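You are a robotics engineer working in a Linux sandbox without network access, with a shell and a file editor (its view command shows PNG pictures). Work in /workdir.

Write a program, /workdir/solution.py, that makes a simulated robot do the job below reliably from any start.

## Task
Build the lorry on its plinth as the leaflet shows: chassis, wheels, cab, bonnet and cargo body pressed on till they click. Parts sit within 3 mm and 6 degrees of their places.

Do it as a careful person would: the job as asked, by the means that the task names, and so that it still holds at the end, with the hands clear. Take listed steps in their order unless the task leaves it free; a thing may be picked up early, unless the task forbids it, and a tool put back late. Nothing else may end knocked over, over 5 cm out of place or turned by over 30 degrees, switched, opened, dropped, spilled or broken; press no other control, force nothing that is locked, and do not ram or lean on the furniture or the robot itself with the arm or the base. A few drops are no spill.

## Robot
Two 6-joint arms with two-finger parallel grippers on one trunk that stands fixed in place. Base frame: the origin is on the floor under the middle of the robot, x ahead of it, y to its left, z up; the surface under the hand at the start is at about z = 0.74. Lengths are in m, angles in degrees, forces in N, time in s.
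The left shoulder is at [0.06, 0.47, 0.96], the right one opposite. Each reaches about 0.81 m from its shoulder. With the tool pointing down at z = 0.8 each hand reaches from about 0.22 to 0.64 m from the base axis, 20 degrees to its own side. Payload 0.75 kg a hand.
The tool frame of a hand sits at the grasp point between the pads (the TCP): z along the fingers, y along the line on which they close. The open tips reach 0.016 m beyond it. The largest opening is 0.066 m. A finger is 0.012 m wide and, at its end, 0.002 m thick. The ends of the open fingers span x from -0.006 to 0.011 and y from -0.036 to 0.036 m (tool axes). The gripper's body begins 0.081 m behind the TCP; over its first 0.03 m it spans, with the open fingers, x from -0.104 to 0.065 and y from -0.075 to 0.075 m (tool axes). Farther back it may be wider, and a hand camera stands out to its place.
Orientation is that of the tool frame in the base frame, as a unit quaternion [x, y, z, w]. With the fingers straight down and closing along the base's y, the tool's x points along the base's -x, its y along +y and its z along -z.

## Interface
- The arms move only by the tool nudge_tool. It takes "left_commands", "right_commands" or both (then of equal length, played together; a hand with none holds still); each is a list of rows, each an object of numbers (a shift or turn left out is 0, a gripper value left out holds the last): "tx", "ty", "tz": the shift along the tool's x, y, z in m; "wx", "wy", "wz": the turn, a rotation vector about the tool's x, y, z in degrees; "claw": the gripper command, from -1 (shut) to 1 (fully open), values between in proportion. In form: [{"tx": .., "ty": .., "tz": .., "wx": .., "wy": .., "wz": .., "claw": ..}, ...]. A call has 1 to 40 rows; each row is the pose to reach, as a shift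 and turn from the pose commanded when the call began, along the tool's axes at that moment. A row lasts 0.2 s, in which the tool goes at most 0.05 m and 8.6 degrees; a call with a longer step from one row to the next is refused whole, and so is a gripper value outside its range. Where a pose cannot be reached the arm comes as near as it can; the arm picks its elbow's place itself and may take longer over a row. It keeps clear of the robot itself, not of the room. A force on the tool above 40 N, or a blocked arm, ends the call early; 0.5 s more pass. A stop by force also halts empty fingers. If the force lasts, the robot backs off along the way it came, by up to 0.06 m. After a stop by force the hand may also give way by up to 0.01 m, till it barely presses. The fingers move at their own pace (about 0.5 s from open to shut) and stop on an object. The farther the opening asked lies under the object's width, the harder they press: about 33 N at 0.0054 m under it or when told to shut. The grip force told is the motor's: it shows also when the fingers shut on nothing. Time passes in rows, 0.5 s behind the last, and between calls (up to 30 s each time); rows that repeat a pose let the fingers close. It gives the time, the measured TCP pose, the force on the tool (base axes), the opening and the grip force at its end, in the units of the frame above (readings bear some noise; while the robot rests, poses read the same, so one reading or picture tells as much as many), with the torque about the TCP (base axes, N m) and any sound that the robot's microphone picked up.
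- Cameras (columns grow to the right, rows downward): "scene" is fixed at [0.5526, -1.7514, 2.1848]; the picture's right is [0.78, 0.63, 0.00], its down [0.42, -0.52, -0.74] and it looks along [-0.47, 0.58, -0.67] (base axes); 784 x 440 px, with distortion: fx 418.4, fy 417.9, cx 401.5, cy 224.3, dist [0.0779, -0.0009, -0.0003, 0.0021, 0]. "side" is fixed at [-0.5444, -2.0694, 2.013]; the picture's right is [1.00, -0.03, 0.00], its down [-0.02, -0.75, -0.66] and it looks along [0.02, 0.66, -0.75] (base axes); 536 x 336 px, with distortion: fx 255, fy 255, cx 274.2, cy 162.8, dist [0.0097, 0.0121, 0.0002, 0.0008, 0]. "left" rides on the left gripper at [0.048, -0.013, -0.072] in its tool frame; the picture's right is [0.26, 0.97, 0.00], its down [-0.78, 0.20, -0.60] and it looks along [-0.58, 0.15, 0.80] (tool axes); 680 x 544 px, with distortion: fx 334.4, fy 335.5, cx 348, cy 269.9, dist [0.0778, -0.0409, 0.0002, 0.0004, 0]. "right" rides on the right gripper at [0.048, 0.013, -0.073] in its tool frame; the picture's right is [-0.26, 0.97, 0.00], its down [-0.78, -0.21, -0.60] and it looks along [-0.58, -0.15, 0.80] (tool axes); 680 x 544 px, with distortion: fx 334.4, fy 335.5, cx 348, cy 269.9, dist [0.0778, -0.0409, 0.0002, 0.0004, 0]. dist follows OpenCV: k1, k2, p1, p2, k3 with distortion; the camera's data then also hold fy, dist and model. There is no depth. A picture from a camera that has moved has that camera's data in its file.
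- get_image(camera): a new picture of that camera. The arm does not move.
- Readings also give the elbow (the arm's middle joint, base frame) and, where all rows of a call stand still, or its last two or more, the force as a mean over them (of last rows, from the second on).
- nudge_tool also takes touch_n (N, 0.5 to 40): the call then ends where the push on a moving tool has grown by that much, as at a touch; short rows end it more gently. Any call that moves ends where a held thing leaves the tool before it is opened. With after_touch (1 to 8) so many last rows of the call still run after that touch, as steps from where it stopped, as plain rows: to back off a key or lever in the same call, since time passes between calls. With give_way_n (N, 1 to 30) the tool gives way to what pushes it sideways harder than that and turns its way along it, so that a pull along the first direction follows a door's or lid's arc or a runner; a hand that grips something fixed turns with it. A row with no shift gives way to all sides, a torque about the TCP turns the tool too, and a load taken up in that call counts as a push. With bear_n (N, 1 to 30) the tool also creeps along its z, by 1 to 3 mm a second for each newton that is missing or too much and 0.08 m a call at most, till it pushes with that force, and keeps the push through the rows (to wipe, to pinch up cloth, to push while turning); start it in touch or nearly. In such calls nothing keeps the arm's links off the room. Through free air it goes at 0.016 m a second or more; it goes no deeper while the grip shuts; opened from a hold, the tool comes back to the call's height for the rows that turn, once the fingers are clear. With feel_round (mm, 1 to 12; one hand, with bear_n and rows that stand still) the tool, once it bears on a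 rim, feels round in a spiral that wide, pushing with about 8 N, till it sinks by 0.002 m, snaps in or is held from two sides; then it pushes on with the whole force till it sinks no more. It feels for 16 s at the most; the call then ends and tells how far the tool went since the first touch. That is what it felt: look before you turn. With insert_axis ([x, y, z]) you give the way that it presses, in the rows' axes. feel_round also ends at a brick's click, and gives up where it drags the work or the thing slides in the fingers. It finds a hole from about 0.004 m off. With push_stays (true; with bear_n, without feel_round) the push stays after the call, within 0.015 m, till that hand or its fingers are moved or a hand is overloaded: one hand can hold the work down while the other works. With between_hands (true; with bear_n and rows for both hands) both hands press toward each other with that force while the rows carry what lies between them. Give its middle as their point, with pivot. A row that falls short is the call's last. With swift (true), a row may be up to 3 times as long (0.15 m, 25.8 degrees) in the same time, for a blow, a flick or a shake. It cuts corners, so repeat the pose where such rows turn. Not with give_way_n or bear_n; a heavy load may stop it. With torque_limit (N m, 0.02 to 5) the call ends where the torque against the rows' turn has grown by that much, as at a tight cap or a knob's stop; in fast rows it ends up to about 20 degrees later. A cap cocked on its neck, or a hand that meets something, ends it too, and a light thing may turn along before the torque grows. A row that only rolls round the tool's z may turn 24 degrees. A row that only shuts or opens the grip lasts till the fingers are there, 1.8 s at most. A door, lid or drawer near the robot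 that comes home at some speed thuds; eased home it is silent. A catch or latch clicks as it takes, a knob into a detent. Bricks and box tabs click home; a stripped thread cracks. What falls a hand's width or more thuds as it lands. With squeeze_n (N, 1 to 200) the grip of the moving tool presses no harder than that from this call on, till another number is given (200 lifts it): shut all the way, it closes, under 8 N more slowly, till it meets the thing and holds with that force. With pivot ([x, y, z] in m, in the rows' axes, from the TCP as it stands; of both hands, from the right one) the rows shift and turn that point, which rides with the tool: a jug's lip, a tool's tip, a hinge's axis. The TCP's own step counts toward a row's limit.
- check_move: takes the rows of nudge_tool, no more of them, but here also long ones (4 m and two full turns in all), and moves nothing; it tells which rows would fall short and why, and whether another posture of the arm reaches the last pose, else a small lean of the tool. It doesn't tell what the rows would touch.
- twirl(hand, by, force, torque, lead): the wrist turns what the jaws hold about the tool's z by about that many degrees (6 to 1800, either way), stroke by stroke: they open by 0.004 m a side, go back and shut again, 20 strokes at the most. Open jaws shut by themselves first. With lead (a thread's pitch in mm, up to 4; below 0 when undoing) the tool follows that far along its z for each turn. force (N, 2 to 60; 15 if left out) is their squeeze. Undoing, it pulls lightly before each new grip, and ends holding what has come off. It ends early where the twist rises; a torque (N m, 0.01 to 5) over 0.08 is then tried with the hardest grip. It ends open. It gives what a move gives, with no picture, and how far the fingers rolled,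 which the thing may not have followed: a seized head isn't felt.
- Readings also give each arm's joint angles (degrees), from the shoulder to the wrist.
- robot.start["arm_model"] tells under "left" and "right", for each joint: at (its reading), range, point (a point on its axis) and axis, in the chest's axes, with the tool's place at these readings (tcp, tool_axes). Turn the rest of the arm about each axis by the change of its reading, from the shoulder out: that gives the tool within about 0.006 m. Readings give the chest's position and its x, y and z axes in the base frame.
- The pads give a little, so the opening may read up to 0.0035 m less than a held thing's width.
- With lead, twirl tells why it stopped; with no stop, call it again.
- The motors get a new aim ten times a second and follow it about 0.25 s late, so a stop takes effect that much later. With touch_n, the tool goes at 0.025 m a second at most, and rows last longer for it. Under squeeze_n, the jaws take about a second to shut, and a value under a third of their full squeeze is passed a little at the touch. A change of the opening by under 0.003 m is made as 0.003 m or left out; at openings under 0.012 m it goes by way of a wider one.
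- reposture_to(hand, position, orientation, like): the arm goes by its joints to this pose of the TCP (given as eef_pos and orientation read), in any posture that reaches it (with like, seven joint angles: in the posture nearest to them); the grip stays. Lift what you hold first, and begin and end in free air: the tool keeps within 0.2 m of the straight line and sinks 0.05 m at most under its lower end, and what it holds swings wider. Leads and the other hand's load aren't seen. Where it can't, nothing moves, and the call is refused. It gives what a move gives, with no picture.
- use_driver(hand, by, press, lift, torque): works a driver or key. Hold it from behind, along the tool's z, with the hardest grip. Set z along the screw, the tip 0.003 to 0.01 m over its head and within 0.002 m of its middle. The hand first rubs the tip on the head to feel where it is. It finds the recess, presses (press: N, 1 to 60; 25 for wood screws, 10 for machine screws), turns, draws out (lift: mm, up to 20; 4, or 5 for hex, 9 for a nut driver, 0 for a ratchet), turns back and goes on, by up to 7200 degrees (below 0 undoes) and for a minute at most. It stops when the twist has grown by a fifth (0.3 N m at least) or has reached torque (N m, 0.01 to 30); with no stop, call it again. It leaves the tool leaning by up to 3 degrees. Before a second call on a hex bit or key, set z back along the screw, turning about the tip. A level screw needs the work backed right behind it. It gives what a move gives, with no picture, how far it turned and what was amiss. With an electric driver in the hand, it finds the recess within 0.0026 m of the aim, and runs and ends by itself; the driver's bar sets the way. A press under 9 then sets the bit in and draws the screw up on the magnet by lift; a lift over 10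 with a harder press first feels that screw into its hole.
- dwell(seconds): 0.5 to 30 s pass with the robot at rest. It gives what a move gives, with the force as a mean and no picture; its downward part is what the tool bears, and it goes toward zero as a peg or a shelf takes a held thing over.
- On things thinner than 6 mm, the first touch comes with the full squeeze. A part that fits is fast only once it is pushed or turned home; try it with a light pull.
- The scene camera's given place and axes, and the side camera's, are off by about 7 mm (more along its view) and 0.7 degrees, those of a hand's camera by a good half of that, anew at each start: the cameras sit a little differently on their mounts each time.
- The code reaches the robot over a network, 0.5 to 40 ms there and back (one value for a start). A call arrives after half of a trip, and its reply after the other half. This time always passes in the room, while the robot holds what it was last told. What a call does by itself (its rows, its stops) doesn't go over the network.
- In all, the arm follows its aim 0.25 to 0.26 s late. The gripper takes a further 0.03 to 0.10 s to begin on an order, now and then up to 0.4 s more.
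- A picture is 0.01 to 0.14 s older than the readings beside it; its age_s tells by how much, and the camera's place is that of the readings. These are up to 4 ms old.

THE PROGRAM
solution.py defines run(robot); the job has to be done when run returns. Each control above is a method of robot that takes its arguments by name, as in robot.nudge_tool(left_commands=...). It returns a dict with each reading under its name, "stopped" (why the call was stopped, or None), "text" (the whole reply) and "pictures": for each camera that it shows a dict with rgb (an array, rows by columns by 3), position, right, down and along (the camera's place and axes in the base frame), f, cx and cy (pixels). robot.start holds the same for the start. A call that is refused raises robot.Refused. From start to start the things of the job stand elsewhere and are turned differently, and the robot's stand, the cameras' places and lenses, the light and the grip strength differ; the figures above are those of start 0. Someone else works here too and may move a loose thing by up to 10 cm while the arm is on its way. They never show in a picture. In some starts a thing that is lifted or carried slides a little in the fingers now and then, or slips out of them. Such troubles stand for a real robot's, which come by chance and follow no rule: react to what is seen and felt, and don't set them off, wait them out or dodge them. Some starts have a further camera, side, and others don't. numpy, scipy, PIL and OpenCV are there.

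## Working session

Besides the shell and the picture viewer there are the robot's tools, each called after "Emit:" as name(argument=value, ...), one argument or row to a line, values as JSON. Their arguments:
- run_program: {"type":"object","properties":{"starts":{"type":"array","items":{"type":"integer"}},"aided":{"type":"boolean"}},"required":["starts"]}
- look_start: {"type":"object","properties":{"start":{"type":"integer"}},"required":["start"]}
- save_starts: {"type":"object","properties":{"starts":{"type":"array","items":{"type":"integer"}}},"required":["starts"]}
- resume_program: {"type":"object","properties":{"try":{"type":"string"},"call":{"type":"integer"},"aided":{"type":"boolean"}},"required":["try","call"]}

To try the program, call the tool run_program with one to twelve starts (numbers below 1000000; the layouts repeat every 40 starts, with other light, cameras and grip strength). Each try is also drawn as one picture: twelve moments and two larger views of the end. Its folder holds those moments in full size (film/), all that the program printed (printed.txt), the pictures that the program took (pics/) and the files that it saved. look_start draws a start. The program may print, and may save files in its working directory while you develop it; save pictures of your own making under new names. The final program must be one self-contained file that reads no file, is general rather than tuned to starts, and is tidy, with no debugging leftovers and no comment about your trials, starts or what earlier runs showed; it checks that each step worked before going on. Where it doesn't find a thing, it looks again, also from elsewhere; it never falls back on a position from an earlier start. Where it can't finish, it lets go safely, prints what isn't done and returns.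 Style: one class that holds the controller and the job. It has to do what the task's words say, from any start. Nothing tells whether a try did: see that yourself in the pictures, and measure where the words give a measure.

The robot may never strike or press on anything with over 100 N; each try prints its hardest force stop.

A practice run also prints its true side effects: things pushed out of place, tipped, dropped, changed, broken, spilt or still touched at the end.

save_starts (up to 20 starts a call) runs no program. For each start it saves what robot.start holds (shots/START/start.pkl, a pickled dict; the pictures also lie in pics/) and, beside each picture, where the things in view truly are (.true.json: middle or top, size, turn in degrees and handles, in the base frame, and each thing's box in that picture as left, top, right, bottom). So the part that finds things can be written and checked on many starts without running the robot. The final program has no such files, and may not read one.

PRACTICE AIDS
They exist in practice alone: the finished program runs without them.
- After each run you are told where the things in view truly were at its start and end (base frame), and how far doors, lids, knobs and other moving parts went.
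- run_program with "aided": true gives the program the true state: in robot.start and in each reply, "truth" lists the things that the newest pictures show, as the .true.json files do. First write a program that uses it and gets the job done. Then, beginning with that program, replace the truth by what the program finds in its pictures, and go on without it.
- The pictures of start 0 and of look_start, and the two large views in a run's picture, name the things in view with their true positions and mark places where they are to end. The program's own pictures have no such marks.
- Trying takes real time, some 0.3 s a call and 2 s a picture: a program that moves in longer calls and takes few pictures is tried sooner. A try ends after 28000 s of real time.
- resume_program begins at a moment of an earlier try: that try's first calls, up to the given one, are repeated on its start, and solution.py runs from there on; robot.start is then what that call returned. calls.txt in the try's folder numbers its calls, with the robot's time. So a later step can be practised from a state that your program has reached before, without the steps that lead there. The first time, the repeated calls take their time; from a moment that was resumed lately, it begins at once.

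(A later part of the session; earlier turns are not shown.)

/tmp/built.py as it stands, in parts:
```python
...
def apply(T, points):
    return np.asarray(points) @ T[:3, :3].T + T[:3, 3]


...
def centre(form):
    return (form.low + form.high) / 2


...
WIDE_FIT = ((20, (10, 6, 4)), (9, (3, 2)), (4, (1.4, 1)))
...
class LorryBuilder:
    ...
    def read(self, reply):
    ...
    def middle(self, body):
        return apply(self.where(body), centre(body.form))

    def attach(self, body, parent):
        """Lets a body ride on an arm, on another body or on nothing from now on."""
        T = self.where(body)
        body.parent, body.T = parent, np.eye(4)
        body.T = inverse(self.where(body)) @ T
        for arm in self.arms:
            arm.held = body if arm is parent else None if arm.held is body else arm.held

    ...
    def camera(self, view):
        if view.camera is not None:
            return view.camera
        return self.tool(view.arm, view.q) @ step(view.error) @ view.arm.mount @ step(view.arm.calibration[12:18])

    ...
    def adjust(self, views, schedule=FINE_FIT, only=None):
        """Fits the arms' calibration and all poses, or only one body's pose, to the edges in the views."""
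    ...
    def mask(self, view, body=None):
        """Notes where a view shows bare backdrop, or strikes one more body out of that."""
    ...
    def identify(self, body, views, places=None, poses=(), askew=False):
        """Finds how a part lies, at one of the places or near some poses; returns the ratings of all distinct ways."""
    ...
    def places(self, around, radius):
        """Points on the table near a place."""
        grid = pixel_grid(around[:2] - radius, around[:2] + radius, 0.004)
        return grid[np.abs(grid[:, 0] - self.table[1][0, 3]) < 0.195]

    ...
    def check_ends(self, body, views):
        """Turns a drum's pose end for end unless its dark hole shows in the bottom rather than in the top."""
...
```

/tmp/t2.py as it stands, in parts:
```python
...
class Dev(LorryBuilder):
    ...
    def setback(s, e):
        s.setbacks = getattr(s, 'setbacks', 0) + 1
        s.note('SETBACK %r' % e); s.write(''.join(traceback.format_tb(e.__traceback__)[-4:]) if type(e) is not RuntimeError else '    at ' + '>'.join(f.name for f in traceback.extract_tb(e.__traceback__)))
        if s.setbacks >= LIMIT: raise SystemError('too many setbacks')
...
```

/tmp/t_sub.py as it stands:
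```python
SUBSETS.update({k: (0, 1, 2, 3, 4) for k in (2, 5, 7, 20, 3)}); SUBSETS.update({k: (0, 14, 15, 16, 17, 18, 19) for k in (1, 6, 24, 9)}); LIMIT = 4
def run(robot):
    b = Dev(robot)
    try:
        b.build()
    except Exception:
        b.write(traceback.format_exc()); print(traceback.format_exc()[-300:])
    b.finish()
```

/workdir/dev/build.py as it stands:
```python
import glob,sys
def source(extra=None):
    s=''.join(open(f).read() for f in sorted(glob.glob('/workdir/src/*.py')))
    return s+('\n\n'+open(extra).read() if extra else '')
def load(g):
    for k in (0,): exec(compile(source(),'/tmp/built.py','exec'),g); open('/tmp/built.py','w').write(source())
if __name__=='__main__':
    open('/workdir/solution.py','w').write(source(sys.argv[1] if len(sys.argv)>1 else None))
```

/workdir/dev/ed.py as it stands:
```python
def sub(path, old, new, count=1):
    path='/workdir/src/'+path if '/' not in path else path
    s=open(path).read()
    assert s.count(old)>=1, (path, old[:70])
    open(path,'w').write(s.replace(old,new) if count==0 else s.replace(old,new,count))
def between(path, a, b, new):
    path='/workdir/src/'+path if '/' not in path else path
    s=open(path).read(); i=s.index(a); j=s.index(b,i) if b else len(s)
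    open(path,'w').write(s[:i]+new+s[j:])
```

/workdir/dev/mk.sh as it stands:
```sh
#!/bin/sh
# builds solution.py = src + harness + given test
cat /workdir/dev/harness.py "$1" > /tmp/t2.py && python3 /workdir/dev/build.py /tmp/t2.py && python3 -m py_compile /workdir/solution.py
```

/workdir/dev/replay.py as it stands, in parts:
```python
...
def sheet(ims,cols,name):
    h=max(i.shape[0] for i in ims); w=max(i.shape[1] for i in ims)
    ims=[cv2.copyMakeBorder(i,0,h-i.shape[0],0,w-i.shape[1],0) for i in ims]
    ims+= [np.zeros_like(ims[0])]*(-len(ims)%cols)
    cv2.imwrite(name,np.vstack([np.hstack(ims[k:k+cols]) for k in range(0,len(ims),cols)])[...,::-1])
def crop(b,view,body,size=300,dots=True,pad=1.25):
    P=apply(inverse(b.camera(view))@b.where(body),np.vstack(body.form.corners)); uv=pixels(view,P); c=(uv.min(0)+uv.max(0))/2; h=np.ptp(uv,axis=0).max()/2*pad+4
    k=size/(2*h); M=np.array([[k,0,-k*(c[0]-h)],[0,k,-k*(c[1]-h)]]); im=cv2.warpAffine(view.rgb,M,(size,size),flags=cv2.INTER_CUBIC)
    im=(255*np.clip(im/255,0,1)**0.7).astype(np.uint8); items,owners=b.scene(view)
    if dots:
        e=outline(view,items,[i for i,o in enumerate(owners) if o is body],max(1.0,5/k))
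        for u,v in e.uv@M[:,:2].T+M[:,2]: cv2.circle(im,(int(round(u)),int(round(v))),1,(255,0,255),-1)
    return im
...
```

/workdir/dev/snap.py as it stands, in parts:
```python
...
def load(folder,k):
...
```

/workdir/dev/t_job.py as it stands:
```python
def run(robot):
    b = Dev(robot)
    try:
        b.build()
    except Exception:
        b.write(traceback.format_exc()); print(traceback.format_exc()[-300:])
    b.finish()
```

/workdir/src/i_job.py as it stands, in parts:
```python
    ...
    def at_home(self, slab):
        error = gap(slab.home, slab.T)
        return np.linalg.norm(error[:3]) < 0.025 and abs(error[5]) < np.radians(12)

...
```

```bash
cd /workdir; cat > /tmp/e2.py <<'EOF'
from ed import *
between('i_job.py','''    def persist(self, action, done, goes):
''','''    def at_home(self, slab):
''','''    def attempt(self, action):
        """Tells whether an action went without a setback."""
        try:
            action()
        except (RuntimeError, ValueError, self.robot.Refused) as setback:
            self.setback(setback)
            return False
        return True

    def persist(self, action, done, goes):
        """Repeats an action, recovering from its setbacks, until it is done or the goes are used up."""
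        for _ in range(goes):
            if done() or not (self.attempt(action) or any(self.attempt(self.recover) for _ in range(3))):
                break
        return done()

''')
EOF
dev/py /tmp/e2.py; cat dev/snap.py; grep -n "judge\|SETBACK\|look \[" runs/024_start2/log.txt | cut -c1-220 | tail -40; grep -n "judge\|SETBACK" runs/024_start6/log.txt | cut -c1-220 | tail -12
```

```text
"""offline: load a logged view (vNNN.pkl) with the state that the program had before it"""
from replay import *
_B={}
def load(folder,k):
    f=open(f'/workdir/runs/{folder}/views.pkl','rb')
    for _ in range(k): name,pic,snap,tag=pickle.load(f)
    files=sorted((p for p in glob.glob(f'/workdir/runs/{folder}/pics/*.png') if '/000_' not in p),key=lambda p:int(os.path.basename(p).split('_')[0]))
    pic['rgb']=cv2.imread(files[k-1])[...,::-1].copy()
    class R:
        start=snap['reply']
        def dwell(s,seconds): return s.start
        def get_image(s,camera): return {'pictures':{camera:pic}}
    if 'b' not in _B: _B['b']=LorryBuilder(R())
    b=_B['b']; b.robot=R(); b.read(R.start); b.bodies=[]; b.covariance=np.eye(48)
    for a in b.arms: a.held=None
    for kind,T,found,parent in snap['bodies']:
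        x=b.add_body(kind); x.T,x.found=T.copy(),found; parent=2 if parent=='plinth' else parent; x.fitted=isinstance(parent,int); x.sure=found
        x.parent=None if parent is None else b.bodies[parent] if isinstance(parent,int) else getattr(b,parent)
        if parent in('left','right'): x.parent.held=x
    b.mats,b.plinth,b.parts=b.bodies[:2],b.bodies[2] if len(b.bodies)>2 else None,b.bodies[3:]
    c=snap['cov']; c=c if len(c)==len(b.covariance) else np.insert(c,[18]*6+[36]*6,1e-6); b.covariance=np.float64(c); b.covariance=np.diag(b.covariance) if b.covariance.ndim==1 else b.covariance
    for a,c in zip(b.arms,snap['cal']): a.calibration=np.r_[c,np.zeros(24-len(c))]
    for _,T in b.furniture: T[:2,3]=b.mats[0].T[:2,3]
    arm=getattr(b,name)
    return b,arm,b.look([arm])[0],tag
63:  176 0 chassis: judge chassis found True sure False at [407.4 212.4 763.9] up [ 0.  0. 10.] | 9377(c8603 s0.60 n1986) 6952(c7771 s0.46 n2046) 3940(c7066 s0.31 n1798) 3350(c6617 s0.29 n1798) 
66:  look [19] tool [-0.2  0.1  0.2] plinth [-0.1 -0.   0. ] left:0.78/236 righ:0.65/88 plin:0.52/419 whee:0.48/60 cab:0.60/499 bonn:0.63/539 stee:0.52/137 seat:0.48/154 seat:0.50/168 roof:0.66/86 tank:0.61/218
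68:  look [20] tool [-0.7 -0.1  0.3] plinth [ 0.  -0.1  0. ] left:0.76/341 righ:0.49/317 plin:0.59/421 whee:0.57/143 whee:0.42/135 engi:0.48/171 cab:0.70/567 bonn:0.64/294 stee:0.57/159 seat:0.60/129 roof:0.63/110 carg:0
71:  look [21] tool [ 0.2 -0.1 -0.9] plinth [-0.   0.1 -0. ] left:0.54/459 plin:0.67/409 whee:0.53/155 whee:0.53/174 cab:0.57/90 bonn:0.52/446 stee:0.54/138 seat:0.53/81
72:  211 0 chassis: judge chassis found True sure True at [407.2 212.2 763.8] up [ 0.  0. 10.] | 8734(c8040 s0.57 n1915) 5914(c7050 s0.43 n1957) 3378(c6804 s0.28 n1865) 3317(c6154 s0.30 n1865) 
76:  look [22] tool [-0.3  0.5  0.4] plinth [-0. -0. -0.] left:0.76/166 plin:0.46/347 chas:0.65/744 bonn:0.46/265
79:  look [23] tool [-0.2  0.1 -0. ] plinth [-0. -0. -0.] left:0.75/162 plin:0.45/283 chas:0.63/792 bonn:0.49/152
81:  look [24] tool [ 0.1  0.2 -0.2] plinth [-0. -0.  0.] left:0.74/190 plin:0.43/213 chas:0.58/866 bonn:0.37/74
85:  230 0 chassis: SETBACK RuntimeError('stopped in row 12 (left hand): the held thing left the tool; the commanded pose is now the measured one') 
92:  look [25] tool [-0.1  0.3 -1.3] plinth [-0.   0.1  0. ] left:0.64/215 righ:0.56/337 plin:0.51/450 cab:0.67/291 wind:0.53/119 roof:0.69/150 carg:0.42/123 drum:0.56/64 whee:0.58/103 tail:0.54/87
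94:  look [26] tool [ 0.8  0.2 -0.2] plinth [ 0. -0.  0.] left:0.85/121 righ:0.42/363 plin:0.32/482 whee:0.44/47 wind:0.45/84 roof:0.67/120 carg:0.50/361 drum:0.52/44 drum:0.48/47 tail:0.41/52
96:  look [27] tool [ 0.5  0.1 -1.4] plinth [-0. -0.  0.] left:0.60/230 righ:0.49/140 plin:0.64/575 cab:0.69/228 bonn:0.60/278 stee:0.53/138 seat:0.52/88 roof:0.66/186 carg:0.41/251 drum:0.38/70
97:  261 0 chassis: judge chassis found False sure False at [397.4  67.2 775.2] up [-0.  5. -8.] | 701(c1076 s0.33 n1929) 594(c720 s0.36 n1939) 577(c912 s0.33 n1843) 440(c571 s0.34 n1895) 
100:  look [28] tool [-0.2  0.5  0.3] plinth [-0.  0.  0.] left:0.73/337 plin:0.40/187 whee:0.55/111 whee:0.53/149 radi:0.60/141 engi:0.59/160 cab:0.58/397 bonn:0.60/449 stee:0.48/108 seat:0.53/109 seat:0.44/113 tank:0.5
102:  look [29] tool [-0.5 -1.1  0.5] plinth [ 0.1 -0.1 -0. ] left:0.63/357 righ:0.54/153 plin:0.42/229 whee:0.60/86 whee:0.52/168 whee:0.37/83 radi:0.66/167 engi:0.35/118 cab:0.62/464 bonn:0.57/416 stee:0.49/124 seat:0.
105:  look [30] tool [ 0.7  0.3 -0.1] plinth [-0.  0.  0.] left:0.75/340 plin:0.50/360 whee:0.59/132 whee:0.59/139 radi:0.65/65 engi:0.55/115 cab:0.61/527 bonn:0.56/447 stee:0.47/110 seat:0.44/93 seat:0.48/121 tank:0.49/
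106:  296 0 chassis: judge chassis found False sure False at [371.9  61.9 775.2] up [-0. -5. -8.] | 46(c63 s0.32 n569) 21(c-15 s0.34 n570) 16(c14 s0.31 n701) 3(c4 s0.30 n808) 
110:  look [31] tool [-0.3  0.8 -0. ] plinth [0.1 0.1 0. ] left:0.71/80 righ:0.75/385 plin:0.54/217 whee:0.70/162 cab:0.58/148 wind:0.67/115 roof:0.67/136 carg:0.72/511 drum:0.65/53 drum:0.44/42 whee:0.71/238 tail:0.69/8
112:  look [32] tool [ 1.   1.5 -0.1] plinth [0.3 0.3 0. ] left:0.53/152 righ:0.74/611 plin:0.52/334 whee:0.63/56 whee:0.60/97 whee:0.51/155 whee:0.45/156 engi:0.61/78 cab:0.50/46 bonn:0.50/224 stee:0.41/85 seat:0.54/63 
115:  look [33] tool [-0.5 -1.5 -1.1] plinth [0.1 0.1 0. ] righ:0.66/401 plin:0.40/314 whee:0.57/123 whee:0.58/114 roof:0.71/246 carg:0.58/381 drum:0.55/48 whee:0.71/231 tail:0.56/99
116:  333 0 chassis: judge chassis found False sure False at [432.7  97.5 775.2] up [-0.  5. -8.] | 104(c176 s0.31 n445) 98(c174 s0.31 n478) 69(c194 s0.26 n527) 26(c152 s0.23 n541) 
120:  look [34] tool [ 0.1  0.  -0.7] plinth [ 0.  0. -0.] left:0.55/205 righ:0.49/317 plin:0.53/393 cab:0.61/534 bonn:0.62/170 stee:0.51/134 seat:0.44/99 wind:0.56/106 roof:0.69/129 carg:0.45/247 drum:0.58/50 tail:0.52/
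122:  look [35] tool [-0.6  0.6 -0.3] plinth [-0.1  0.   0. ] left:0.77/213 righ:0.48/247 plin:0.37/491 engi:0.54/183 bonn:0.67/650 roof:0.67/104 carg:0.54/359 drum:0.60/58 drum:0.60/48 whee:0.58/114
125:  look [36] tool [-0.1  0.3 -1.5] plinth [-0. -0.  0.] left:0.58/217 righ:0.49/138 plin:0.63/575 cab:0.66/213 bonn:0.59/275 stee:0.52/139 seat:0.47/69 roof:0.65/224 carg:0.44/282 drum:0.41/69
126:  372 0 chassis: judge chassis found True sure False at [399.3  72.5 775.2] up [-0.  5. -8.] | 387(c479 s0.35 n1653) 330(c356 s0.36 n1668) 256(c361 s0.33 n1637) 251(c261 s0.35 n1685) 
129:  look [37] tool [-0.1  0.4 -0.9] plinth [-0.  0.  0.] left:0.55/219 righ:0.58/313 plin:0.49/431 cab:0.65/519 stee:0.48/118 wind:0.53/112 roof:0.71/146 drum:0.55/56 whee:0.64/107 tail:0.51/81
131:  look [38] tool [-0.8  0.4 -0.7] plinth [-0.1  0.   0. ] left:0.80/231 righ:0.45/324 plin:0.36/552 whee:0.47/149 whee:0.46/67 engi:0.51/215 bonn:0.57/103 roof:0.66/103 carg:0.53/373 drum:0.61/58 drum:0.59/48 whee:0.
134:  look [39] tool [ 0.3  0.2 -1.3] plinth [ 0. -0. -0.] left:0.61/293 righ:0.50/151 plin:0.55/442 whee:0.52/55 cab:0.64/309 bonn:0.63/246 stee:0.53/134 seat:0.48/139 seat:0.48/74 roof:0.66/182 tank:0.60/78 carg:0.43/2
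135:  405 0 chassis: judge chassis found False sure False at [416.7  70.2 767.4] up [-0. -0. 10.] | 325(c392 s0.34 n1886) 269(c304 s0.34 n1839) 263(c268 s0.35 n1885) 225(c207 s0.35 n1864) 
136:  405 0 chassis: SETBACK RuntimeError('the chassis is nowhere to be seen') 
142:  look [40] tool [-0.4 -0.2 -0.7] plinth [-0.  0.  0.] left:0.62/220 righ:0.58/309 plin:0.45/448 cab:0.67/407 wind:0.53/120 roof:0.72/154 carg:0.37/109 drum:0.55/64 whee:0.64/44 tail:0.53/86
144:  look [41] tool [0.3 1.  0.8] plinth [ 0.1 -0.   0. ] left:0.80/75 righ:0.42/355 plin:0.33/518 whee:0.37/117 whee:0.43/118 cab:0.56/105 roof:0.66/96 carg:0.53/421 drum:0.47/49 whee:0.60/114
146:  look [42] tool [-0.3  0.5 -1.4] plinth [-0.  0.  0.] left:0.59/225 righ:0.65/163 plin:0.59/510 engi:0.54/56 bonn:0.63/345 stee:0.52/131 seat:0.53/86 roof:0.67/204 carg:0.40/110 drum:0.35/66
147:  438 0 chassis: judge chassis found True sure False at [392.   64.7 767.4] up [-0. -0. 10.] | 691(c840 s0.36 n2023) 606(c824 s0.35 n1992) 572(c654 s0.36 n2121) 464(c635 s0.34 n2095) 
150:  look [43] tool [-0.1 -0.3 -0.8] plinth [-0.  0.  0.] left:0.57/221 righ:0.58/322 plin:0.50/430 cab:0.66/451 stee:0.46/116 wind:0.53/114 roof:0.70/148 carg:0.34/48 drum:0.57/59 whee:0.62/137 tail:0.50/83
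152:  look [44] tool [-0.7  0.5 -0.4] plinth [-0.1  0.   0. ] left:0.80/223 righ:0.47/320 plin:0.36/571 whee:0.47/150 whee:0.51/56 engi:0.50/215 bonn:0.71/46 roof:0.65/96 carg:0.54/380 drum:0.62/61 drum:0.62/48 whee:0.64
155:  look [45] tool [ 0.4  0.2 -1.2] plinth [ 0. -0. -0.] left:0.61/264 righ:0.47/144 plin:0.55/443 cab:0.64/294 bonn:0.61/309 stee:0.50/135 seat:0.51/136 seat:0.34/43 roof:0.63/208 carg:0.50/248 drum:0.44/69
156:  472 0 chassis: judge chassis found True sure True at [397.6  65.7 767.4] up [ 0. -0. 10.] | 557(c624 s0.37 n1935) 394(c492 s0.34 n1809) 348(c523 s0.33 n1732) 291(c344 s0.34 n1856) 
160:  look [46] tool [-0.8  1.2 -1.8] plinth [0. 0. 0.] left:0.55/134 righ:0.42/168 plin:0.48/484 chas:0.30/873 drum:0.51/83
161:  479 0 chassis: SETBACK RuntimeError('the chassis is not where it was') 
35:   95 survey: judge radiator found True sure True at [332.8 388.6 772.1] up [-0.  0. 10.] | 761(c587 s0.65 n456) 620(c505 s0.58 n414) 609(c503 s0.55 n424) -22(c-83 s0.21 n245) 
36:   95 survey: judge seat found True sure False at [541.8 484.8 770.8] up [ 0.  0. 10.] | 926(c734 s0.66 n487) 821(c695 s0.52 n650) 524(c550 s0.44 n514) 435(c491 s0.42 n445) 
37:   95 survey: judge seat found True sure True at [508.8 377.8 770.8] up [ 0. -0. 10.] | 831(c694 s0.53 n650) 421(c542 s0.37 n711) 352(c549 s0.33 n597) 218(c365 s0.31 n662) 
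38:   95 survey: judge steering found True sure True at [501.4 307.8 767.9] up [ 0.  0. 10.] | 373(c201 s0.55 n651) 3(c0 s0.35 n47) 1(c-2 s0.51 n7) 0(c1 s0.00 n0) 
114:  258 14 tank: SETBACK RuntimeError('no way to grasp the tank') 
127:  298 14 tank: judge tank found True sure True at [616.2 447.6 763.8] up [-0.  0. 10.] | 2610(c2289 s0.60 n916) 1129(c1361 s0.41 n994) 586(c1255 s0.27 n752) 285(c958 s0.20 n681) 
256:  546 17 drum: SETBACK RuntimeError('the drum is not where it was') 
267:  574 17 drum: judge drum found True sure False at [498.9 -31.5 754.3] up [9. 5. 0.] | 667(c780 s0.45 n222) 641(c776 s0.43 n236) 115(c354 s0.20 n183) 68(c277 s0.18 n197) 
275:  595 17 drum: judge drum found True sure True at [498.9 -31.5 754.4] up [ 9.  5. -0.] | 1478(c2272 s0.35 n351) 1394(c2253 s0.34 n389) 363(c1336 s0.16 n315) 221(c1139 s0.13 n347) 
277:  595 17 drum: SETBACK RuntimeError('no way to grasp the drum') 
288:  626 17 drum: judge drum found True sure True at [498.9 -31.5 754.3] up [ 9.  5. -0.] | 1500(c2285 s0.36 n350) 1431(c2268 s0.34 n392) 348(c1330 s0.16 n340) 223(c1158 s0.13 n355) 
290:  626 17 drum: SETBACK RuntimeError('no way to grasp the drum') 
```

```bash
cd /workdir; cat > /tmp/a1.py <<'EOF'
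from snap import *
def multi(folder,ks,index,hide=True):
    views=[]
    for k in ks:
        b,arm,v,tag=load(folder,k); body=b.parts[index]; b.attach(body,None); body.found=False
        b.adjust([v],WIDE_FIT); v.camera=b.camera(v); b.mask(v); views.append(v)
    return b,body,views
if __name__=='__main__':
    b,body,views=multi('024_start2',[25,26,27],0)
    for p in b.parts[1:]: p.fitted=False
    t=time.time(); spot=np.array([0.41,0.07,0.76])
    fits=b.identify(body,views,b.places(spot,0.14),[body.T],True); print(time.time()-t)
    for f in fits: print('%.0f c%.0f s%.2f n%d'%(f.rating,f.colours,f.score,f.seen),apply(f.T,centre(body.form))*1e3,f.T[2,:3])
    body.found=True
    sheet([crop(b,v,body,450) for v in views],3,'/tmp/ov.png')
EOF
dev/py /tmp/a1.py
```

```text
4.304530620574951
2779 c2189 s0.60 n2240 [401.78  60.14 793.29] [-0.06 -0.47  0.88]
1755 c1698 s0.48 n2171 [401.54  62.8  797.89] [-0.06  0.48 -0.88]
1615 c1452 s0.49 n2093 [402.13  60.22 792.94] [0.06 0.46 0.88]
1342 c1348 s0.46 n2011 [401.04  62.67 797.81] [ 0.06 -0.47 -0.88]
```

View /tmp/ov.png

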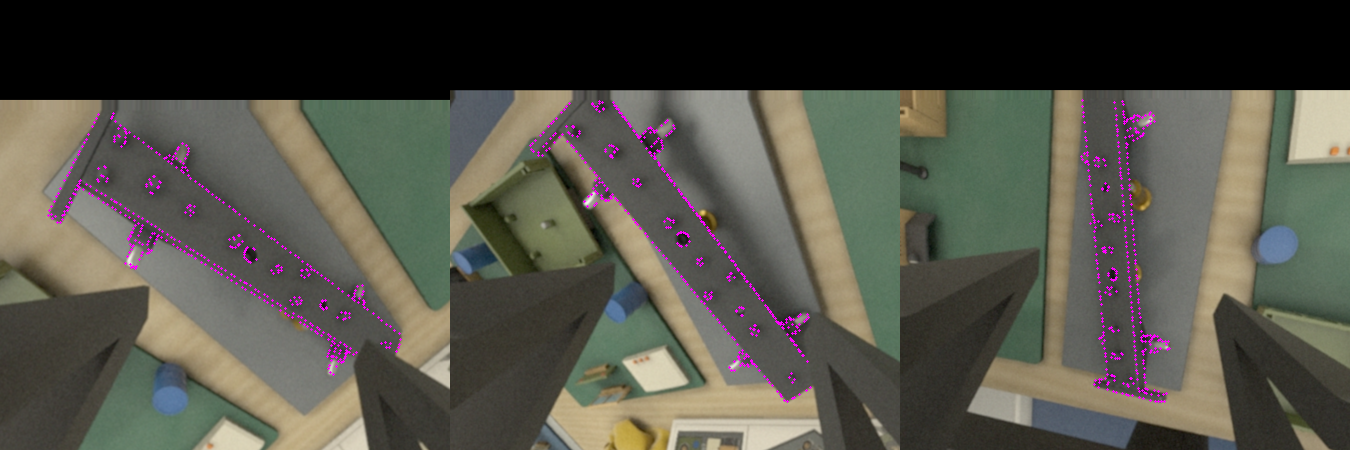

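```bash
cd /workdir; sed -n 268,276p runs/024_start6/log.txt | cut -c1-100; cat > /tmp/a2.py <<'EOF'
from snap import *
exec(open('/tmp/a1.py').read().split('if __name__')[0])
b,body,views=multi('024_start6',[79,80,81],17)
for p in b.parts: p.fitted=False
fits=b.identify(body,views,b.places(b.middle(body),0.02),[body.T],True); body.found=True
for f in fits: print('%.0f c%.0f s%.2f n%d'%(f.rating,f.colours,f.score,f.seen),apply(f.T,centre(body.form))*1e3,f.T[2,:3], f.T[:3,2])
b.free_arm=lambda s:b.right; b.face=lambda *a:False; b.note=print
b.check_ends(body,views); print(body.T[:3,2]); b.check_ends(body,views); print(body.T[:3,2])
sheet([crop(b,v,body,300) for v in views],3,'/tmp/ov2.png')
EOF
dev/py /tmp/a2.py
```

```text
  #388 nudge_ r n2 [0. 0. 0.] F[-1.1 -0.7  0.1] w66.0 g0 
  #389 nudge_ r n20 [-45.2 -18.   73.3] F[-1.3 -0.7 -0.6] w66.0 g0 
  look [79] tool [-0.2  0.3 -0.4] plinth [-0. -0. -0.] righ:0.60/448 plin:0.50/526 wind:0.58/126 roo
  #392 nudge_ r n17 [-28.8  12.7   0.2] F[-0.6 -0.3 -0.3] w66.0 g0 
  look [80] tool [-0.2 -0.  -0.4] plinth [-0.  0. -0.] righ:0.65/53 plin:0.54/1043 roof:0.73/356
  #395 nudge_ r n28 [ 0.8 40.3 15.1] F[-3.  -3.3 -1.7] w66.0 g0 
  look [81] tool [ 1.   0.1 -0.8] plinth [-0. -0. -0.] righ:0.59/368 plin:0.64/269 wind:0.47/173 roo
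  595 17 drum: judge drum found True sure True at [498.9 -31.5 754.4] up [ 9.  5. -0.] | 1478(c2272 
  595 17 drum: plan left inf regrasp False [ 3.6  0.  42. ] [  0. 180.   0.]
1687 c2328 s0.39 n381 [498.7  -31.56 754.52] [0.9  0.44 0.01] [-0.67 -0.74  0.01]
1595 c2324 s0.37 n417 [498.85 -31.39 754.56] [0.89 0.46 0.01] [0.67 0.74 0.01]
592 c1989 s0.19 n441 [499.16 -30.88 755.81] [ 0.61  0.55 -0.57] [-0.48 -0.66 -0.57]
327 c1327 s0.16 n417 [498.15 -35.73 761.4 ] [-0.    0.01  1.  ] [0.01 0.01 1.  ]
ends -0.19
[ 0.67  0.74 -0.01]
ends 0.19
[ 0.67  0.74 -0.01]
```

```bash
cd /workdir; cp -r src dev/bak/src_025; (echo "SUBSETS.update({1:(0,15,18),24:(0,15,17,19),2:(0,5),13:(0,7,10,11),27:(0,7,9),6:(0,15,17),3:(0,1,2,3,4),5:(0,1,2,3,4),11:(0,15,19)}); LIMIT = 5"; cat dev/t_job.py) > /tmp/t_sub.py; sh dev/mk.sh /tmp/t_sub.py; cat dev/sm.sh
```

```text
#!/bin/sh
# sm.sh run start : one line per step
grep -v '^  #\|^  look\|^  creep\|truth:\|^    at' /workdir/runs/$1_start$2/log.txt | grep -v 'survey: judge' | awk '
/: plan /{ if (out) print out; out=$1" "$2" "$3" "substr($5,1,1) $6 ($8=="True"?" RG":""); next}
/: before/{out=out" b"; next} /: crept/{out=out" c"; next} /: search/{out=out" S("substr($5,1,4)")"; next}
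/: result/{s=$0; sub(/.*result /,"",s); gsub(/  */," ",s); sub(/ score/,"",s); sub(/click /,"",s); out=out" OK"s; next}
/SETBACK/{s=$0; sub(/.*Error/,"",s); out=out" !!"substr(s,1,60); next}
/: judge/{out=out" J"$7; next} /: shove /{out=out" shove"; next} /: station|: shoved/{next}
{out=out" | "substr($0,1,80)} END{print out}' | cut -c1-${3:-200}
```

Emit:
run_program(
  starts=[1,24,2,13,27,6,3,5,11],
  aided=true,
)

```text
start 1: the program ran to its end; ended at 420 s after 270 calls; force stops 0; side effects: none; picture: runs/025_start1/film.png
truly, at the start (base frame, m): slate plinth middle [0.463, 0.061, 0.768], turned -91.0 degrees; lorry engine middle [0.338, 0.317, 0.765], turned -90.0 degrees; lorry radiator middle [0.353, 0.383, 0.77], turned -137.0 degrees; lorry seat middle [0.51, 0.492, 0.77], turned 170.0 degrees; lorry seat middle [0.503, 0.368, 0.77], turned 77.0 degrees; steering column middle [0.52, 0.417, 0.767], turned 155.0 degrees; lorry windscreen middle [0.573, -0.262, 0.767], turned -91.0 degrees; cab roof middle [0.553, -0.14, 0.756], turned -91.0 degrees; lorry fuel tank middle [0.593, 0.442, 0.763], turned -168.0 degrees; oil drum middle [0.465, -0.118, 0.769], turned -91.0 degrees; oil drum middle [0.482, -0.3, 0.769], turned 74.0 degrees; tailgate middle [0.531, -0.261, 0.761], turned -91.0 degrees; lorry chassis middle [0.458, 0.217, 0.764], turned -90.0 degrees; lorry cab middle [0.578, 0.335, 0.787], turned -90.0 degrees; lorry bonnet middle [0.427, 0.351, 0.773], turned -90.0 degrees; cargo body middle [0.347, -0.139, 0.772], turned -91.0 degrees
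truly, at the end (base frame, m): slate plinth middle [0.463, 0.061, 0.768], turned -91.0 degrees; lorry engine middle [0.338, 0.317, 0.765], turned -90.0 degrees; lorry radiator middle [0.353, 0.383, 0.77], turned -137.0 degrees; lorry seat middle [0.51, 0.492, 0.77], turned 170.0 degrees; lorry seat middle [0.503, 0.368, 0.77], turned 77.0 degrees; steering column middle [0.52, 0.417, 0.767], turned 155.0 degrees; lorry windscreen middle [0.573, -0.262, 0.767], turned -91.0 degrees; cab roof middle [0.553, -0.14, 0.756], turned -91.0 degrees; lorry fuel tank middle [0.593, 0.442, 0.763], turned -168.0 degrees; oil drum middle [0.465, -0.118, 0.769], turned -91.0 degrees; oil drum middle [0.482, -0.3, 0.769], turned 74.0 degrees; tailgate middle [0.531, -0.261, 0.761], turned -91.0 degrees; lorry chassis middle [0.461, 0.061, 0.79], turned -91.0 degrees; lorry cab middle [0.578, 0.335, 0.787], turned -90.0 degrees; lorry bonnet middle [0.427, 0.351, 0.773], turned -90.0 degrees; cargo body middle [0.548, 0.059, 0.822], turned -91.0 degrees

start 24: the program ran to its end; ended at 1193 s after 642 calls; force stops 0; side effects: none; picture: runs/025_start24/film.png
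truly, at the start (base frame, m): slate plinth middle [0.465, 0.045, 0.768], turned -90.0 degrees; lorry engine middle [0.338, 0.317, 0.765], turned -90.0 degrees; lorry radiator middle [0.518, 0.475, 0.77], turned 129.0 degrees; lorry seat middle [0.428, 0.52, 0.753], turned -105.0 degrees; lorry seat middle [0.315, 0.396, 0.77], turned 36.0 degrees; steering column middle [0.508, 0.323, 0.767], turned -90.0 degrees; lorry windscreen middle [0.6, -0.253, 0.767], turned -90.0 degrees; cab roof middle [0.578, -0.11, 0.756], turned 106.0 degrees; lorry fuel tank middle [0.61, 0.425, 0.763], turned 153.0 degrees; oil drum middle [0.471, -0.041, 0.761], turned -142.0 degrees; oil drum middle [0.501, -0.196, 0.769], turned 179.0 degrees; tailgate middle [0.558, -0.253, 0.761], turned -90.0 degrees; lorry chassis middle [0.458, 0.217, 0.764], turned -90.0 degrees; lorry cab middle [0.578, 0.335, 0.787], turned -90.0 degrees; lorry bonnet middle [0.427, 0.351, 0.773], turned -90.0 degrees; cargo body middle [0.372, -0.133, 0.772], turned -90.0 degrees
truly, at the end (base frame, m): slate plinth middle [0.454, 0.046, 0.768], turned -89.0 degrees; lorry engine middle [0.338, 0.317, 0.765], turned -90.0 degrees; lorry radiator middle [0.518, 0.475, 0.77], turned 129.0 degrees; lorry seat middle [0.428, 0.52, 0.753], turned -105.0 degrees; lorry seat middle [0.315, 0.396, 0.77], turned 36.0 degrees; steering column middle [0.508, 0.323, 0.767], turned -90.0 degrees; lorry windscreen middle [0.6, -0.252, 0.767], turned -90.0 degrees; cab roof middle [0.578, -0.109, 0.756], turned 107.0 degrees; lorry fuel tank middle [0.61, 0.425, 0.763], turned 153.0 degrees; oil drum middle [0.504, 0.025, 0.835], turned -22.0 degrees; oil drum middle [0.501, -0.196, 0.769], turned 179.0 degrees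; tailgate middle [0.593, 0.047, 0.827], turned -89.0 degrees; lorry chassis middle [0.452, 0.046, 0.79], turned -89.0 degrees; lorry cab middle [0.578, 0.335, 0.787], turned -90.0 degrees; lorry bonnet middle [0.427, 0.351, 0.773], turned -90.0 degrees; cargo body middle [0.539, 0.047, 0.822], turned -89.0 degrees

start 2: the program ran to its end; ended at 299 s after 183 calls; force stops 0; side effects: none; picture: runs/025_start2/film.png
truly, at the start (base frame, m): slate plinth middle [0.404, 0.054, 0.768], turned -92.0 degrees; lorry engine middle [0.288, 0.317, 0.765], turned -90.0 degrees; lorry radiator middle [0.371, 0.517, 0.746], turned 175.0 degrees; lorry seat middle [0.458, 0.457, 0.77], turned -90.0 degrees; lorry seat middle [0.458, 0.395, 0.77], turned -90.0 degrees; steering column middle [0.458, 0.323, 0.767], turned -90.0 degrees; lorry windscreen middle [0.544, -0.242, 0.767], turned -86.0 degrees; cab roof middle [0.514, -0.122, 0.756], turned -86.0 degrees; lorry fuel tank middle [0.532, 0.443, 0.763], turned -90.0 degrees; oil drum middle [0.407, -0.075, 0.769], turned -87.0 degrees; tailgate middle [0.502, -0.245, 0.761], turned -86.0 degrees; lorry chassis middle [0.408, 0.217, 0.764], turned -90.0 degrees; lorry cab middle [0.528, 0.335, 0.787], turned -90.0 degrees; lorry bonnet middle [0.377, 0.351, 0.773], turned -90.0 degrees; cargo body middle [0.298, -0.13, 0.772], turned -5.0 degrees; lorry wheel middle [0.292, 0.453, 0.774], turned 150.0 degrees
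truly, at the end (base frame, m): slate plinth middle [0.404, 0.054, 0.768], turned -92.0 degrees; lorry radiator middle [0.272, 0.058, 0.82], turned 88.0 degrees; lorry windscreen middle [0.544, -0.242, 0.767], turned -86.0 degrees; cab roof middle [0.514, -0.122, 0.756], turned -86.0 degrees; oil drum middle [0.407, -0.075, 0.769], turned -87.0 degrees; oil drum middle [0.281, -0.28, 0.769], turned -18.0 degrees; tailgate middle [0.502, -0.245, 0.761], turned -86.0 degrees; lorry chassis middle [0.402, 0.054, 0.79], turned -91.0 degrees; lorry cab middle [0.528, 0.335, 0.787], turned -90.0 degrees; lorry bonnet middle [0.377, 0.351, 0.773], turned -90.0 degrees; cargo body middle [0.298, -0.13, 0.772], turned -5.0 degrees; lorry wheel middle [0.382, 0.453, 0.774], turned 149.0 degrees; lorry wheel middle [0.294, -0.369, 0.774], turned 154.0 degrees; lorry wheel middle [0.384, -0.363, 0.774], turned 154.0 degrees; lorry wheel middle [0.399, -0.246, 0.757], turned 67.0 degrees; chassis parts board middle [0.41, 0.325, 0.753], turned -90.0 degrees

start 13: the program ran to its end; ended at 430 s after 174 calls; force stops 0; side effects: none; picture: runs/025_start13/film.png
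truly, at the start (base frame, m): slate plinth middle [0.465, 0.045, 0.768], turned -90.0 degrees; lorry engine middle [0.338, 0.317, 0.765], turned -90.0 degrees; lorry radiator middle [0.353, 0.36, 0.77], turned 20.0 degrees; lorry seat middle [0.41, 0.531, 0.752], turned -1.0 degrees; lorry seat middle [0.508, 0.52, 0.752], turned -19.0 degrees; steering column middle [0.487, 0.321, 0.767], turned -177.0 degrees; lorry windscreen middle [0.592, -0.256, 0.767], turned -90.0 degrees; cab roof middle [0.57, -0.134, 0.756], turned -90.0 degrees; lorry fuel tank middle [0.616, 0.453, 0.763], turned 176.0 degrees; oil drum middle [0.511, -0.083, 0.769], turned -176.0 degrees; oil drum middle [0.526, -0.365, 0.769], turned -85.0 degrees; tailgate middle [0.55, -0.256, 0.761], turned -90.0 degrees; lorry chassis middle [0.458, 0.217, 0.764], turned -90.0 degrees; lorry cab middle [0.572, 0.328, 0.778], turned 16.0 degrees; lorry bonnet middle [0.427, 0.351, 0.773], turned -90.0 degrees; cargo body middle [0.393, -0.121, 0.772], turned -132.0 degrees
truly, at the end (base frame, m): slate plinth middle [0.465, 0.045, 0.768], turned -90.0 degrees; lorry engine middle [0.338, 0.317, 0.765], turned -90.0 degrees; lorry radiator middle [0.353, 0.36, 0.77], turned 20.0 degrees; lorry seat middle [0.41, 0.531, 0.752], turned -1.0 degrees; lorry seat middle [0.508, 0.52, 0.752], turned -19.0 degrees; steering column middle [0.487, 0.321, 0.767], turned -177.0 degrees; lorry windscreen middle [0.592, -0.256, 0.767], turned -90.0 degrees; cab roof middle [0.57, -0.134, 0.756], turned -90.0 degrees; lorry fuel tank middle [0.616, 0.453, 0.763], turned 176.0 degrees; oil drum middle [0.511, -0.083, 0.769], turned -176.0 degrees; oil drum middle [0.526, -0.365, 0.769], turned -85.0 degrees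; tailgate middle [0.55, -0.256, 0.761], turned -90.0 degrees; lorry chassis middle [0.463, 0.045, 0.79], turned -90.0 degrees; lorry cab middle [0.531, 0.38, 0.778], turned 18.0 degrees; lorry bonnet middle [0.427, 0.351, 0.773], turned -90.0 degrees; cargo body middle [0.393, -0.121, 0.772], turned -132.0 degrees
e "solution.py", line 2140, in attempt
    self.setback(setback)
    ~~~~~~~~~~~~^^^^^^^^^
  File "solution.py", line 2221, in setback
    if s.setbacks >= LIMIT: raise SystemError('too many setbacks')
                            ^^^^^^^^^^^^^^^^^^^^^^^^^^^^^^^^^^^^^^
SystemError: too many setbacks

start 27: the program ran to its end; ended at 832 s after 400 calls; force stops 0; side effects: none; picture: runs/025_start27/film.png
truly, at the start (base frame, m): slate plinth middle [0.453, 0.029, 0.768], turned -88.0 degrees; lorry engine middle [0.338, 0.317, 0.765], turned -90.0 degrees; lorry radiator middle [0.332, 0.387, 0.77], turned -90.0 degrees; lorry seat middle [0.498, 0.483, 0.77], turned 70.0 degrees; lorry seat middle [0.525, 0.416, 0.77], turned 173.0 degrees; steering column middle [0.396, 0.511, 0.749], turned -161.0 degrees; lorry windscreen middle [0.6, -0.253, 0.767], turned -90.0 degrees; cab roof middle [0.57, -0.119, 0.756], turned 176.0 degrees; lorry fuel tank middle [0.582, 0.443, 0.763], turned -90.0 degrees; oil drum middle [0.473, -0.09, 0.769], turned 28.0 degrees; oil drum middle [0.322, -0.243, 0.769], turned 40.0 degrees; tailgate middle [0.558, -0.253, 0.761], turned -90.0 degrees; lorry chassis middle [0.458, 0.217, 0.764], turned -90.0 degrees; lorry cab middle [0.58, 0.326, 0.778], turned 72.0 degrees; lorry bonnet middle [0.427, 0.351, 0.773], turned -90.0 degrees; cargo body middle [0.372, -0.133, 0.772], turned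 -90.0 degrees
truly, at the end (base frame, m): slate plinth middle [0.453, 0.029, 0.768], turned -88.0 degrees; lorry engine middle [0.338, 0.317, 0.765], turned -90.0 degrees; lorry radiator middle [0.332, 0.387, 0.77], turned -90.0 degrees; lorry seat middle [0.498, 0.483, 0.77], turned 70.0 degrees; lorry seat middle [0.525, 0.416, 0.77], turned 173.0 degrees; steering column middle [0.41, 0.006, 0.827], turned -70.0 degrees; lorry windscreen middle [0.6, -0.253, 0.767], turned -90.0 degrees; cab roof middle [0.57, -0.119, 0.756], turned 176.0 degrees; lorry fuel tank middle [0.582, 0.443, 0.763], turned -90.0 degrees; oil drum middle [0.473, -0.09, 0.769], turned 28.0 degrees; oil drum middle [0.322, -0.243, 0.769], turned 40.0 degrees; tailgate middle [0.558, -0.253, 0.761], turned -90.0 degrees; lorry chassis middle [0.451, 0.028, 0.79], turned -88.0 degrees; lorry cab middle [0.422, 0.028, 0.838], turned -88.0 degrees; lorry bonnet middle [0.427, 0.351, 0.773], turned -90.0 degrees; cargo body middle [0.372, -0.132, 0.772], turned -89.0 degrees

start 6: the program ran to its end; ended at 671 s after 447 calls; force stops 0; side effects: none; picture: runs/025_start6/film.png
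truly, at the start (base frame, m): slate plinth middle [0.464, 0.064, 0.768], turned -91.0 degrees; lorry engine middle [0.338, 0.317, 0.765], turned -90.0 degrees; lorry radiator middle [0.332, 0.387, 0.77], turned -90.0 degrees; lorry seat middle [0.541, 0.482, 0.77], turned -51.0 degrees; lorry seat middle [0.508, 0.375, 0.77], turned -27.0 degrees; steering column middle [0.5, 0.305, 0.767], turned 128.0 degrees; lorry windscreen middle [0.585, -0.252, 0.767], turned -91.0 degrees; cab roof middle [0.566, -0.091, 0.756], turned 148.0 degrees; lorry fuel tank middle [0.615, 0.444, 0.763], turned -65.0 degrees; oil drum middle [0.514, -0.039, 0.754], turned 178.0 degrees; oil drum middle [0.481, -0.245, 0.769], turned 92.0 degrees; tailgate middle [0.543, -0.251, 0.761], turned -91.0 degrees; lorry chassis middle [0.458, 0.217, 0.764], turned -90.0 degrees; lorry cab middle [0.578, 0.335, 0.787], turned -90.0 degrees; lorry bonnet middle [0.427, 0.351, 0.773], turned -90.0 degrees; cargo body middle [0.338, -0.123, 0.772], turned -136.0 degrees
truly, at the end (base frame, m): slate plinth middle [0.464, 0.064, 0.768], turned -91.0 degrees; lorry engine middle [0.338, 0.317, 0.765], turned -90.0 degrees; lorry radiator middle [0.332, 0.387, 0.77], turned -90.0 degrees; lorry seat middle [0.541, 0.482, 0.77], turned -51.0 degrees; lorry seat middle [0.508, 0.375, 0.77], turned -27.0 degrees; steering column middle [0.5, 0.305, 0.767], turned 128.0 degrees; lorry windscreen middle [0.588, -0.25, 0.767], turned -91.0 degrees; cab roof middle [0.571, -0.093, 0.756], turned 147.0 degrees; lorry fuel tank middle [0.615, 0.444, 0.763], turned -65.0 degrees; oil drum middle [0.513, 0.041, 0.835], turned -35.0 degrees; oil drum middle [0.484, -0.244, 0.769], turned 93.0 degrees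; tailgate middle [0.546, -0.25, 0.761], turned -91.0 degrees; lorry chassis middle [0.462, 0.064, 0.79], turned -91.0 degrees; lorry cab middle [0.578, 0.335, 0.787], turned -90.0 degrees; lorry bonnet middle [0.427, 0.351, 0.773], turned -90.0 degrees; cargo body middle [0.549, 0.062, 0.822], turned -91.0 degrees

start 3: the program ran to its end; ended at 840 s after 550 calls; force stops 0; side effects: none; picture: runs/025_start3/film.png
truly, at the start (base frame, m): slate plinth middle [0.362, 0.045, 0.768], turned -89.0 degrees; lorry engine middle [0.433, 0.502, 0.763], turned -167.0 degrees; lorry radiator middle [0.265, 0.483, 0.77], turned -7.0 degrees; lorry seat middle [0.443, 0.436, 0.77], turned 100.0 degrees; lorry seat middle [0.392, 0.429, 0.77], turned 152.0 degrees; steering column middle [0.391, 0.288, 0.767], turned 71.0 degrees; lorry windscreen middle [0.5, -0.253, 0.767], turned -90.0 degrees; cab roof middle [0.478, -0.131, 0.756], turned -90.0 degrees; lorry fuel tank middle [0.482, 0.443, 0.763], turned -90.0 degrees; oil drum middle [0.402, -0.144, 0.769], turned 48.0 degrees; oil drum middle [0.42, -0.303, 0.769], turned -130.0 degrees; tailgate middle [0.458, -0.253, 0.761], turned -90.0 degrees; lorry chassis middle [0.365, 0.188, 0.764], turned 91.0 degrees; lorry cab middle [0.478, 0.335, 0.787], turned -90.0 degrees; lorry bonnet middle [0.327, 0.351, 0.773], turned -90.0 degrees; cargo body middle [0.272, -0.108, 0.772], turned -91.0 degrees
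truly, at the end (base frame, m): slate plinth middle [0.368, 0.035, 0.768], turned -83.0 degrees; lorry engine middle [0.433, 0.502, 0.763], turned -167.0 degrees; lorry radiator middle [0.265, 0.483, 0.77], turned -7.0 degrees; lorry seat middle [0.443, 0.436, 0.77], turned 100.0 degrees; lorry seat middle [0.392, 0.429, 0.77], turned 152.0 degrees; steering column middle [0.391, 0.288, 0.767], turned 71.0 degrees; lorry windscreen middle [0.5, -0.253, 0.767], turned -90.0 degrees; cab roof middle [0.478, -0.131, 0.756], turned -90.0 degrees; lorry fuel tank middle [0.482, 0.443, 0.763], turned -90.0 degrees; oil drum middle [0.402, -0.144, 0.769], turned 48.0 degrees; oil drum middle [0.42, -0.303, 0.769], turned -130.0 degrees; tailgate middle [0.458, -0.253, 0.761], turned -90.0 degrees; lorry chassis middle [0.366, 0.035, 0.79], turned -83.0 degrees; lorry cab middle [0.478, 0.335, 0.787], turned -90.0 degrees; lorry bonnet middle [0.327, 0.351, 0.773], turned -90.0 degrees; cargo body middle [0.272, -0.108, 0.772], turned -91.0 degrees

start 5: the program ran to its end; ended at 688 s after 480 calls; force stops 0; side effects: none; picture: runs/025_start5/film.png
truly, at the start (base frame, m): slate plinth middle [0.4, 0.106, 0.768], turned -94.0 degrees; lorry engine middle [0.267, 0.415, 0.765], turned 78.0 degrees; lorry radiator middle [0.383, 0.549, 0.762], turned 7.0 degrees; lorry seat middle [0.477, 0.524, 0.77], turned -55.0 degrees; lorry seat middle [0.459, 0.432, 0.77], turned -45.0 degrees; steering column middle [0.458, 0.373, 0.767], turned -90.0 degrees; lorry windscreen middle [0.549, -0.204, 0.767], turned -88.0 degrees; cab roof middle [0.522, -0.083, 0.756], turned -88.0 degrees; lorry fuel tank middle [0.532, 0.493, 0.763], turned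 -90.0 degrees; oil drum middle [0.452, -0.076, 0.769], turned -115.0 degrees; oil drum middle [0.266, -0.22, 0.769], turned 68.0 degrees; tailgate middle [0.507, -0.206, 0.761], turned -88.0 degrees; lorry chassis middle [0.408, 0.267, 0.764], turned -90.0 degrees; lorry cab middle [0.528, 0.385, 0.787], turned -90.0 degrees; lorry bonnet middle [0.377, 0.401, 0.773], turned -90.0 degrees; cargo body middle [0.284, -0.067, 0.772], turned -2.0 degrees
truly, at the end (base frame, m): slate plinth middle [0.401, 0.108, 0.768], turned -94.0 degrees; lorry engine middle [0.267, 0.415, 0.765], turned 78.0 degrees; lorry radiator middle [0.383, 0.549, 0.762], turned 7.0 degrees; lorry seat middle [0.477, 0.524, 0.77], turned -55.0 degrees; lorry seat middle [0.459, 0.432, 0.77], turned -45.0 degrees; steering column middle [0.458, 0.373, 0.767], turned -90.0 degrees; lorry windscreen middle [0.549, -0.204, 0.767], turned -88.0 degrees; cab roof middle [0.522, -0.083, 0.756], turned -88.0 degrees; lorry fuel tank middle [0.532, 0.493, 0.763], turned -90.0 degrees; oil drum middle [0.452, -0.076, 0.769], turned -115.0 degrees; oil drum middle [0.266, -0.22, 0.769], turned 68.0 degrees; tailgate middle [0.507, -0.206, 0.761], turned -88.0 degrees; lorry chassis middle [0.399, 0.108, 0.79], turned -94.0 degrees; lorry cab middle [0.528, 0.385, 0.787], turned -90.0 degrees; lorry bonnet middle [0.377, 0.401, 0.773], turned -90.0 degrees; cargo body middle [0.284, -0.067, 0.772], turned -2.0 degrees

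start 11: the program ran to its end; ended at 1272 s after 685 calls; force stops 0; side effects: none; picture: runs/025_start11/film.png
truly, at the start (base frame, m): slate plinth middle [0.555, 0.055, 0.768], turned -92.0 degrees; lorry engine middle [0.438, 0.317, 0.765], turned -90.0 degrees; lorry radiator middle [0.457, 0.413, 0.77], turned 175.0 degrees; lorry seat middle [0.447, 0.517, 0.753], turned -100.0 degrees; lorry seat middle [0.589, 0.505, 0.762], turned 176.0 degrees; steering column middle [0.59, 0.288, 0.767], turned 18.0 degrees; lorry windscreen middle [0.7, -0.253, 0.767], turned -90.0 degrees; cab roof middle [0.666, -0.113, 0.756], turned -104.0 degrees; lorry fuel tank middle [0.682, 0.443, 0.763], turned -90.0 degrees; oil drum middle [0.59, -0.111, 0.769], turned -90.0 degrees; oil drum middle [0.554, -0.199, 0.769], turned 127.0 degrees; tailgate middle [0.658, -0.253, 0.761], turned -90.0 degrees; lorry chassis middle [0.558, 0.217, 0.764], turned -90.0 degrees; lorry cab middle [0.678, 0.335, 0.787], turned -90.0 degrees; lorry bonnet middle [0.527, 0.351, 0.773], turned -90.0 degrees; cargo body middle [0.43, -0.128, 0.772], turned 101.0 degrees
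truly, at the end (base frame, m): slate plinth middle [0.525, 0.055, 0.768], turned -92.0 degrees; lorry engine middle [0.438, 0.317, 0.765], turned -90.0 degrees; lorry radiator middle [0.457, 0.413, 0.77], turned 175.0 degrees; lorry seat middle [0.447, 0.517, 0.753], turned -100.0 degrees; lorry seat middle [0.589, 0.505, 0.762], turned 176.0 degrees; steering column middle [0.59, 0.288, 0.767], turned 18.0 degrees; lorry windscreen middle [0.701, -0.251, 0.767], turned -90.0 degrees; cab roof middle [0.666, -0.112, 0.756], turned -103.0 degrees; lorry fuel tank middle [0.682, 0.443, 0.763], turned -90.0 degrees; oil drum middle [0.59, -0.11, 0.769], turned -90.0 degrees; oil drum middle [0.554, -0.198, 0.769], turned 127.0 degrees; tailgate middle [0.659, -0.252, 0.761], turned -90.0 degrees; lorry chassis middle [0.523, 0.055, 0.79], turned -92.0 degrees; lorry cab middle [0.678, 0.335, 0.787], turned -90.0 degrees; lorry bonnet middle [0.527, 0.351, 0.773], turned -90.0 degrees; cargo body middle [0.61, 0.052, 0.822], turned -92.0 degrees
Not done: step 19 tailgate
```

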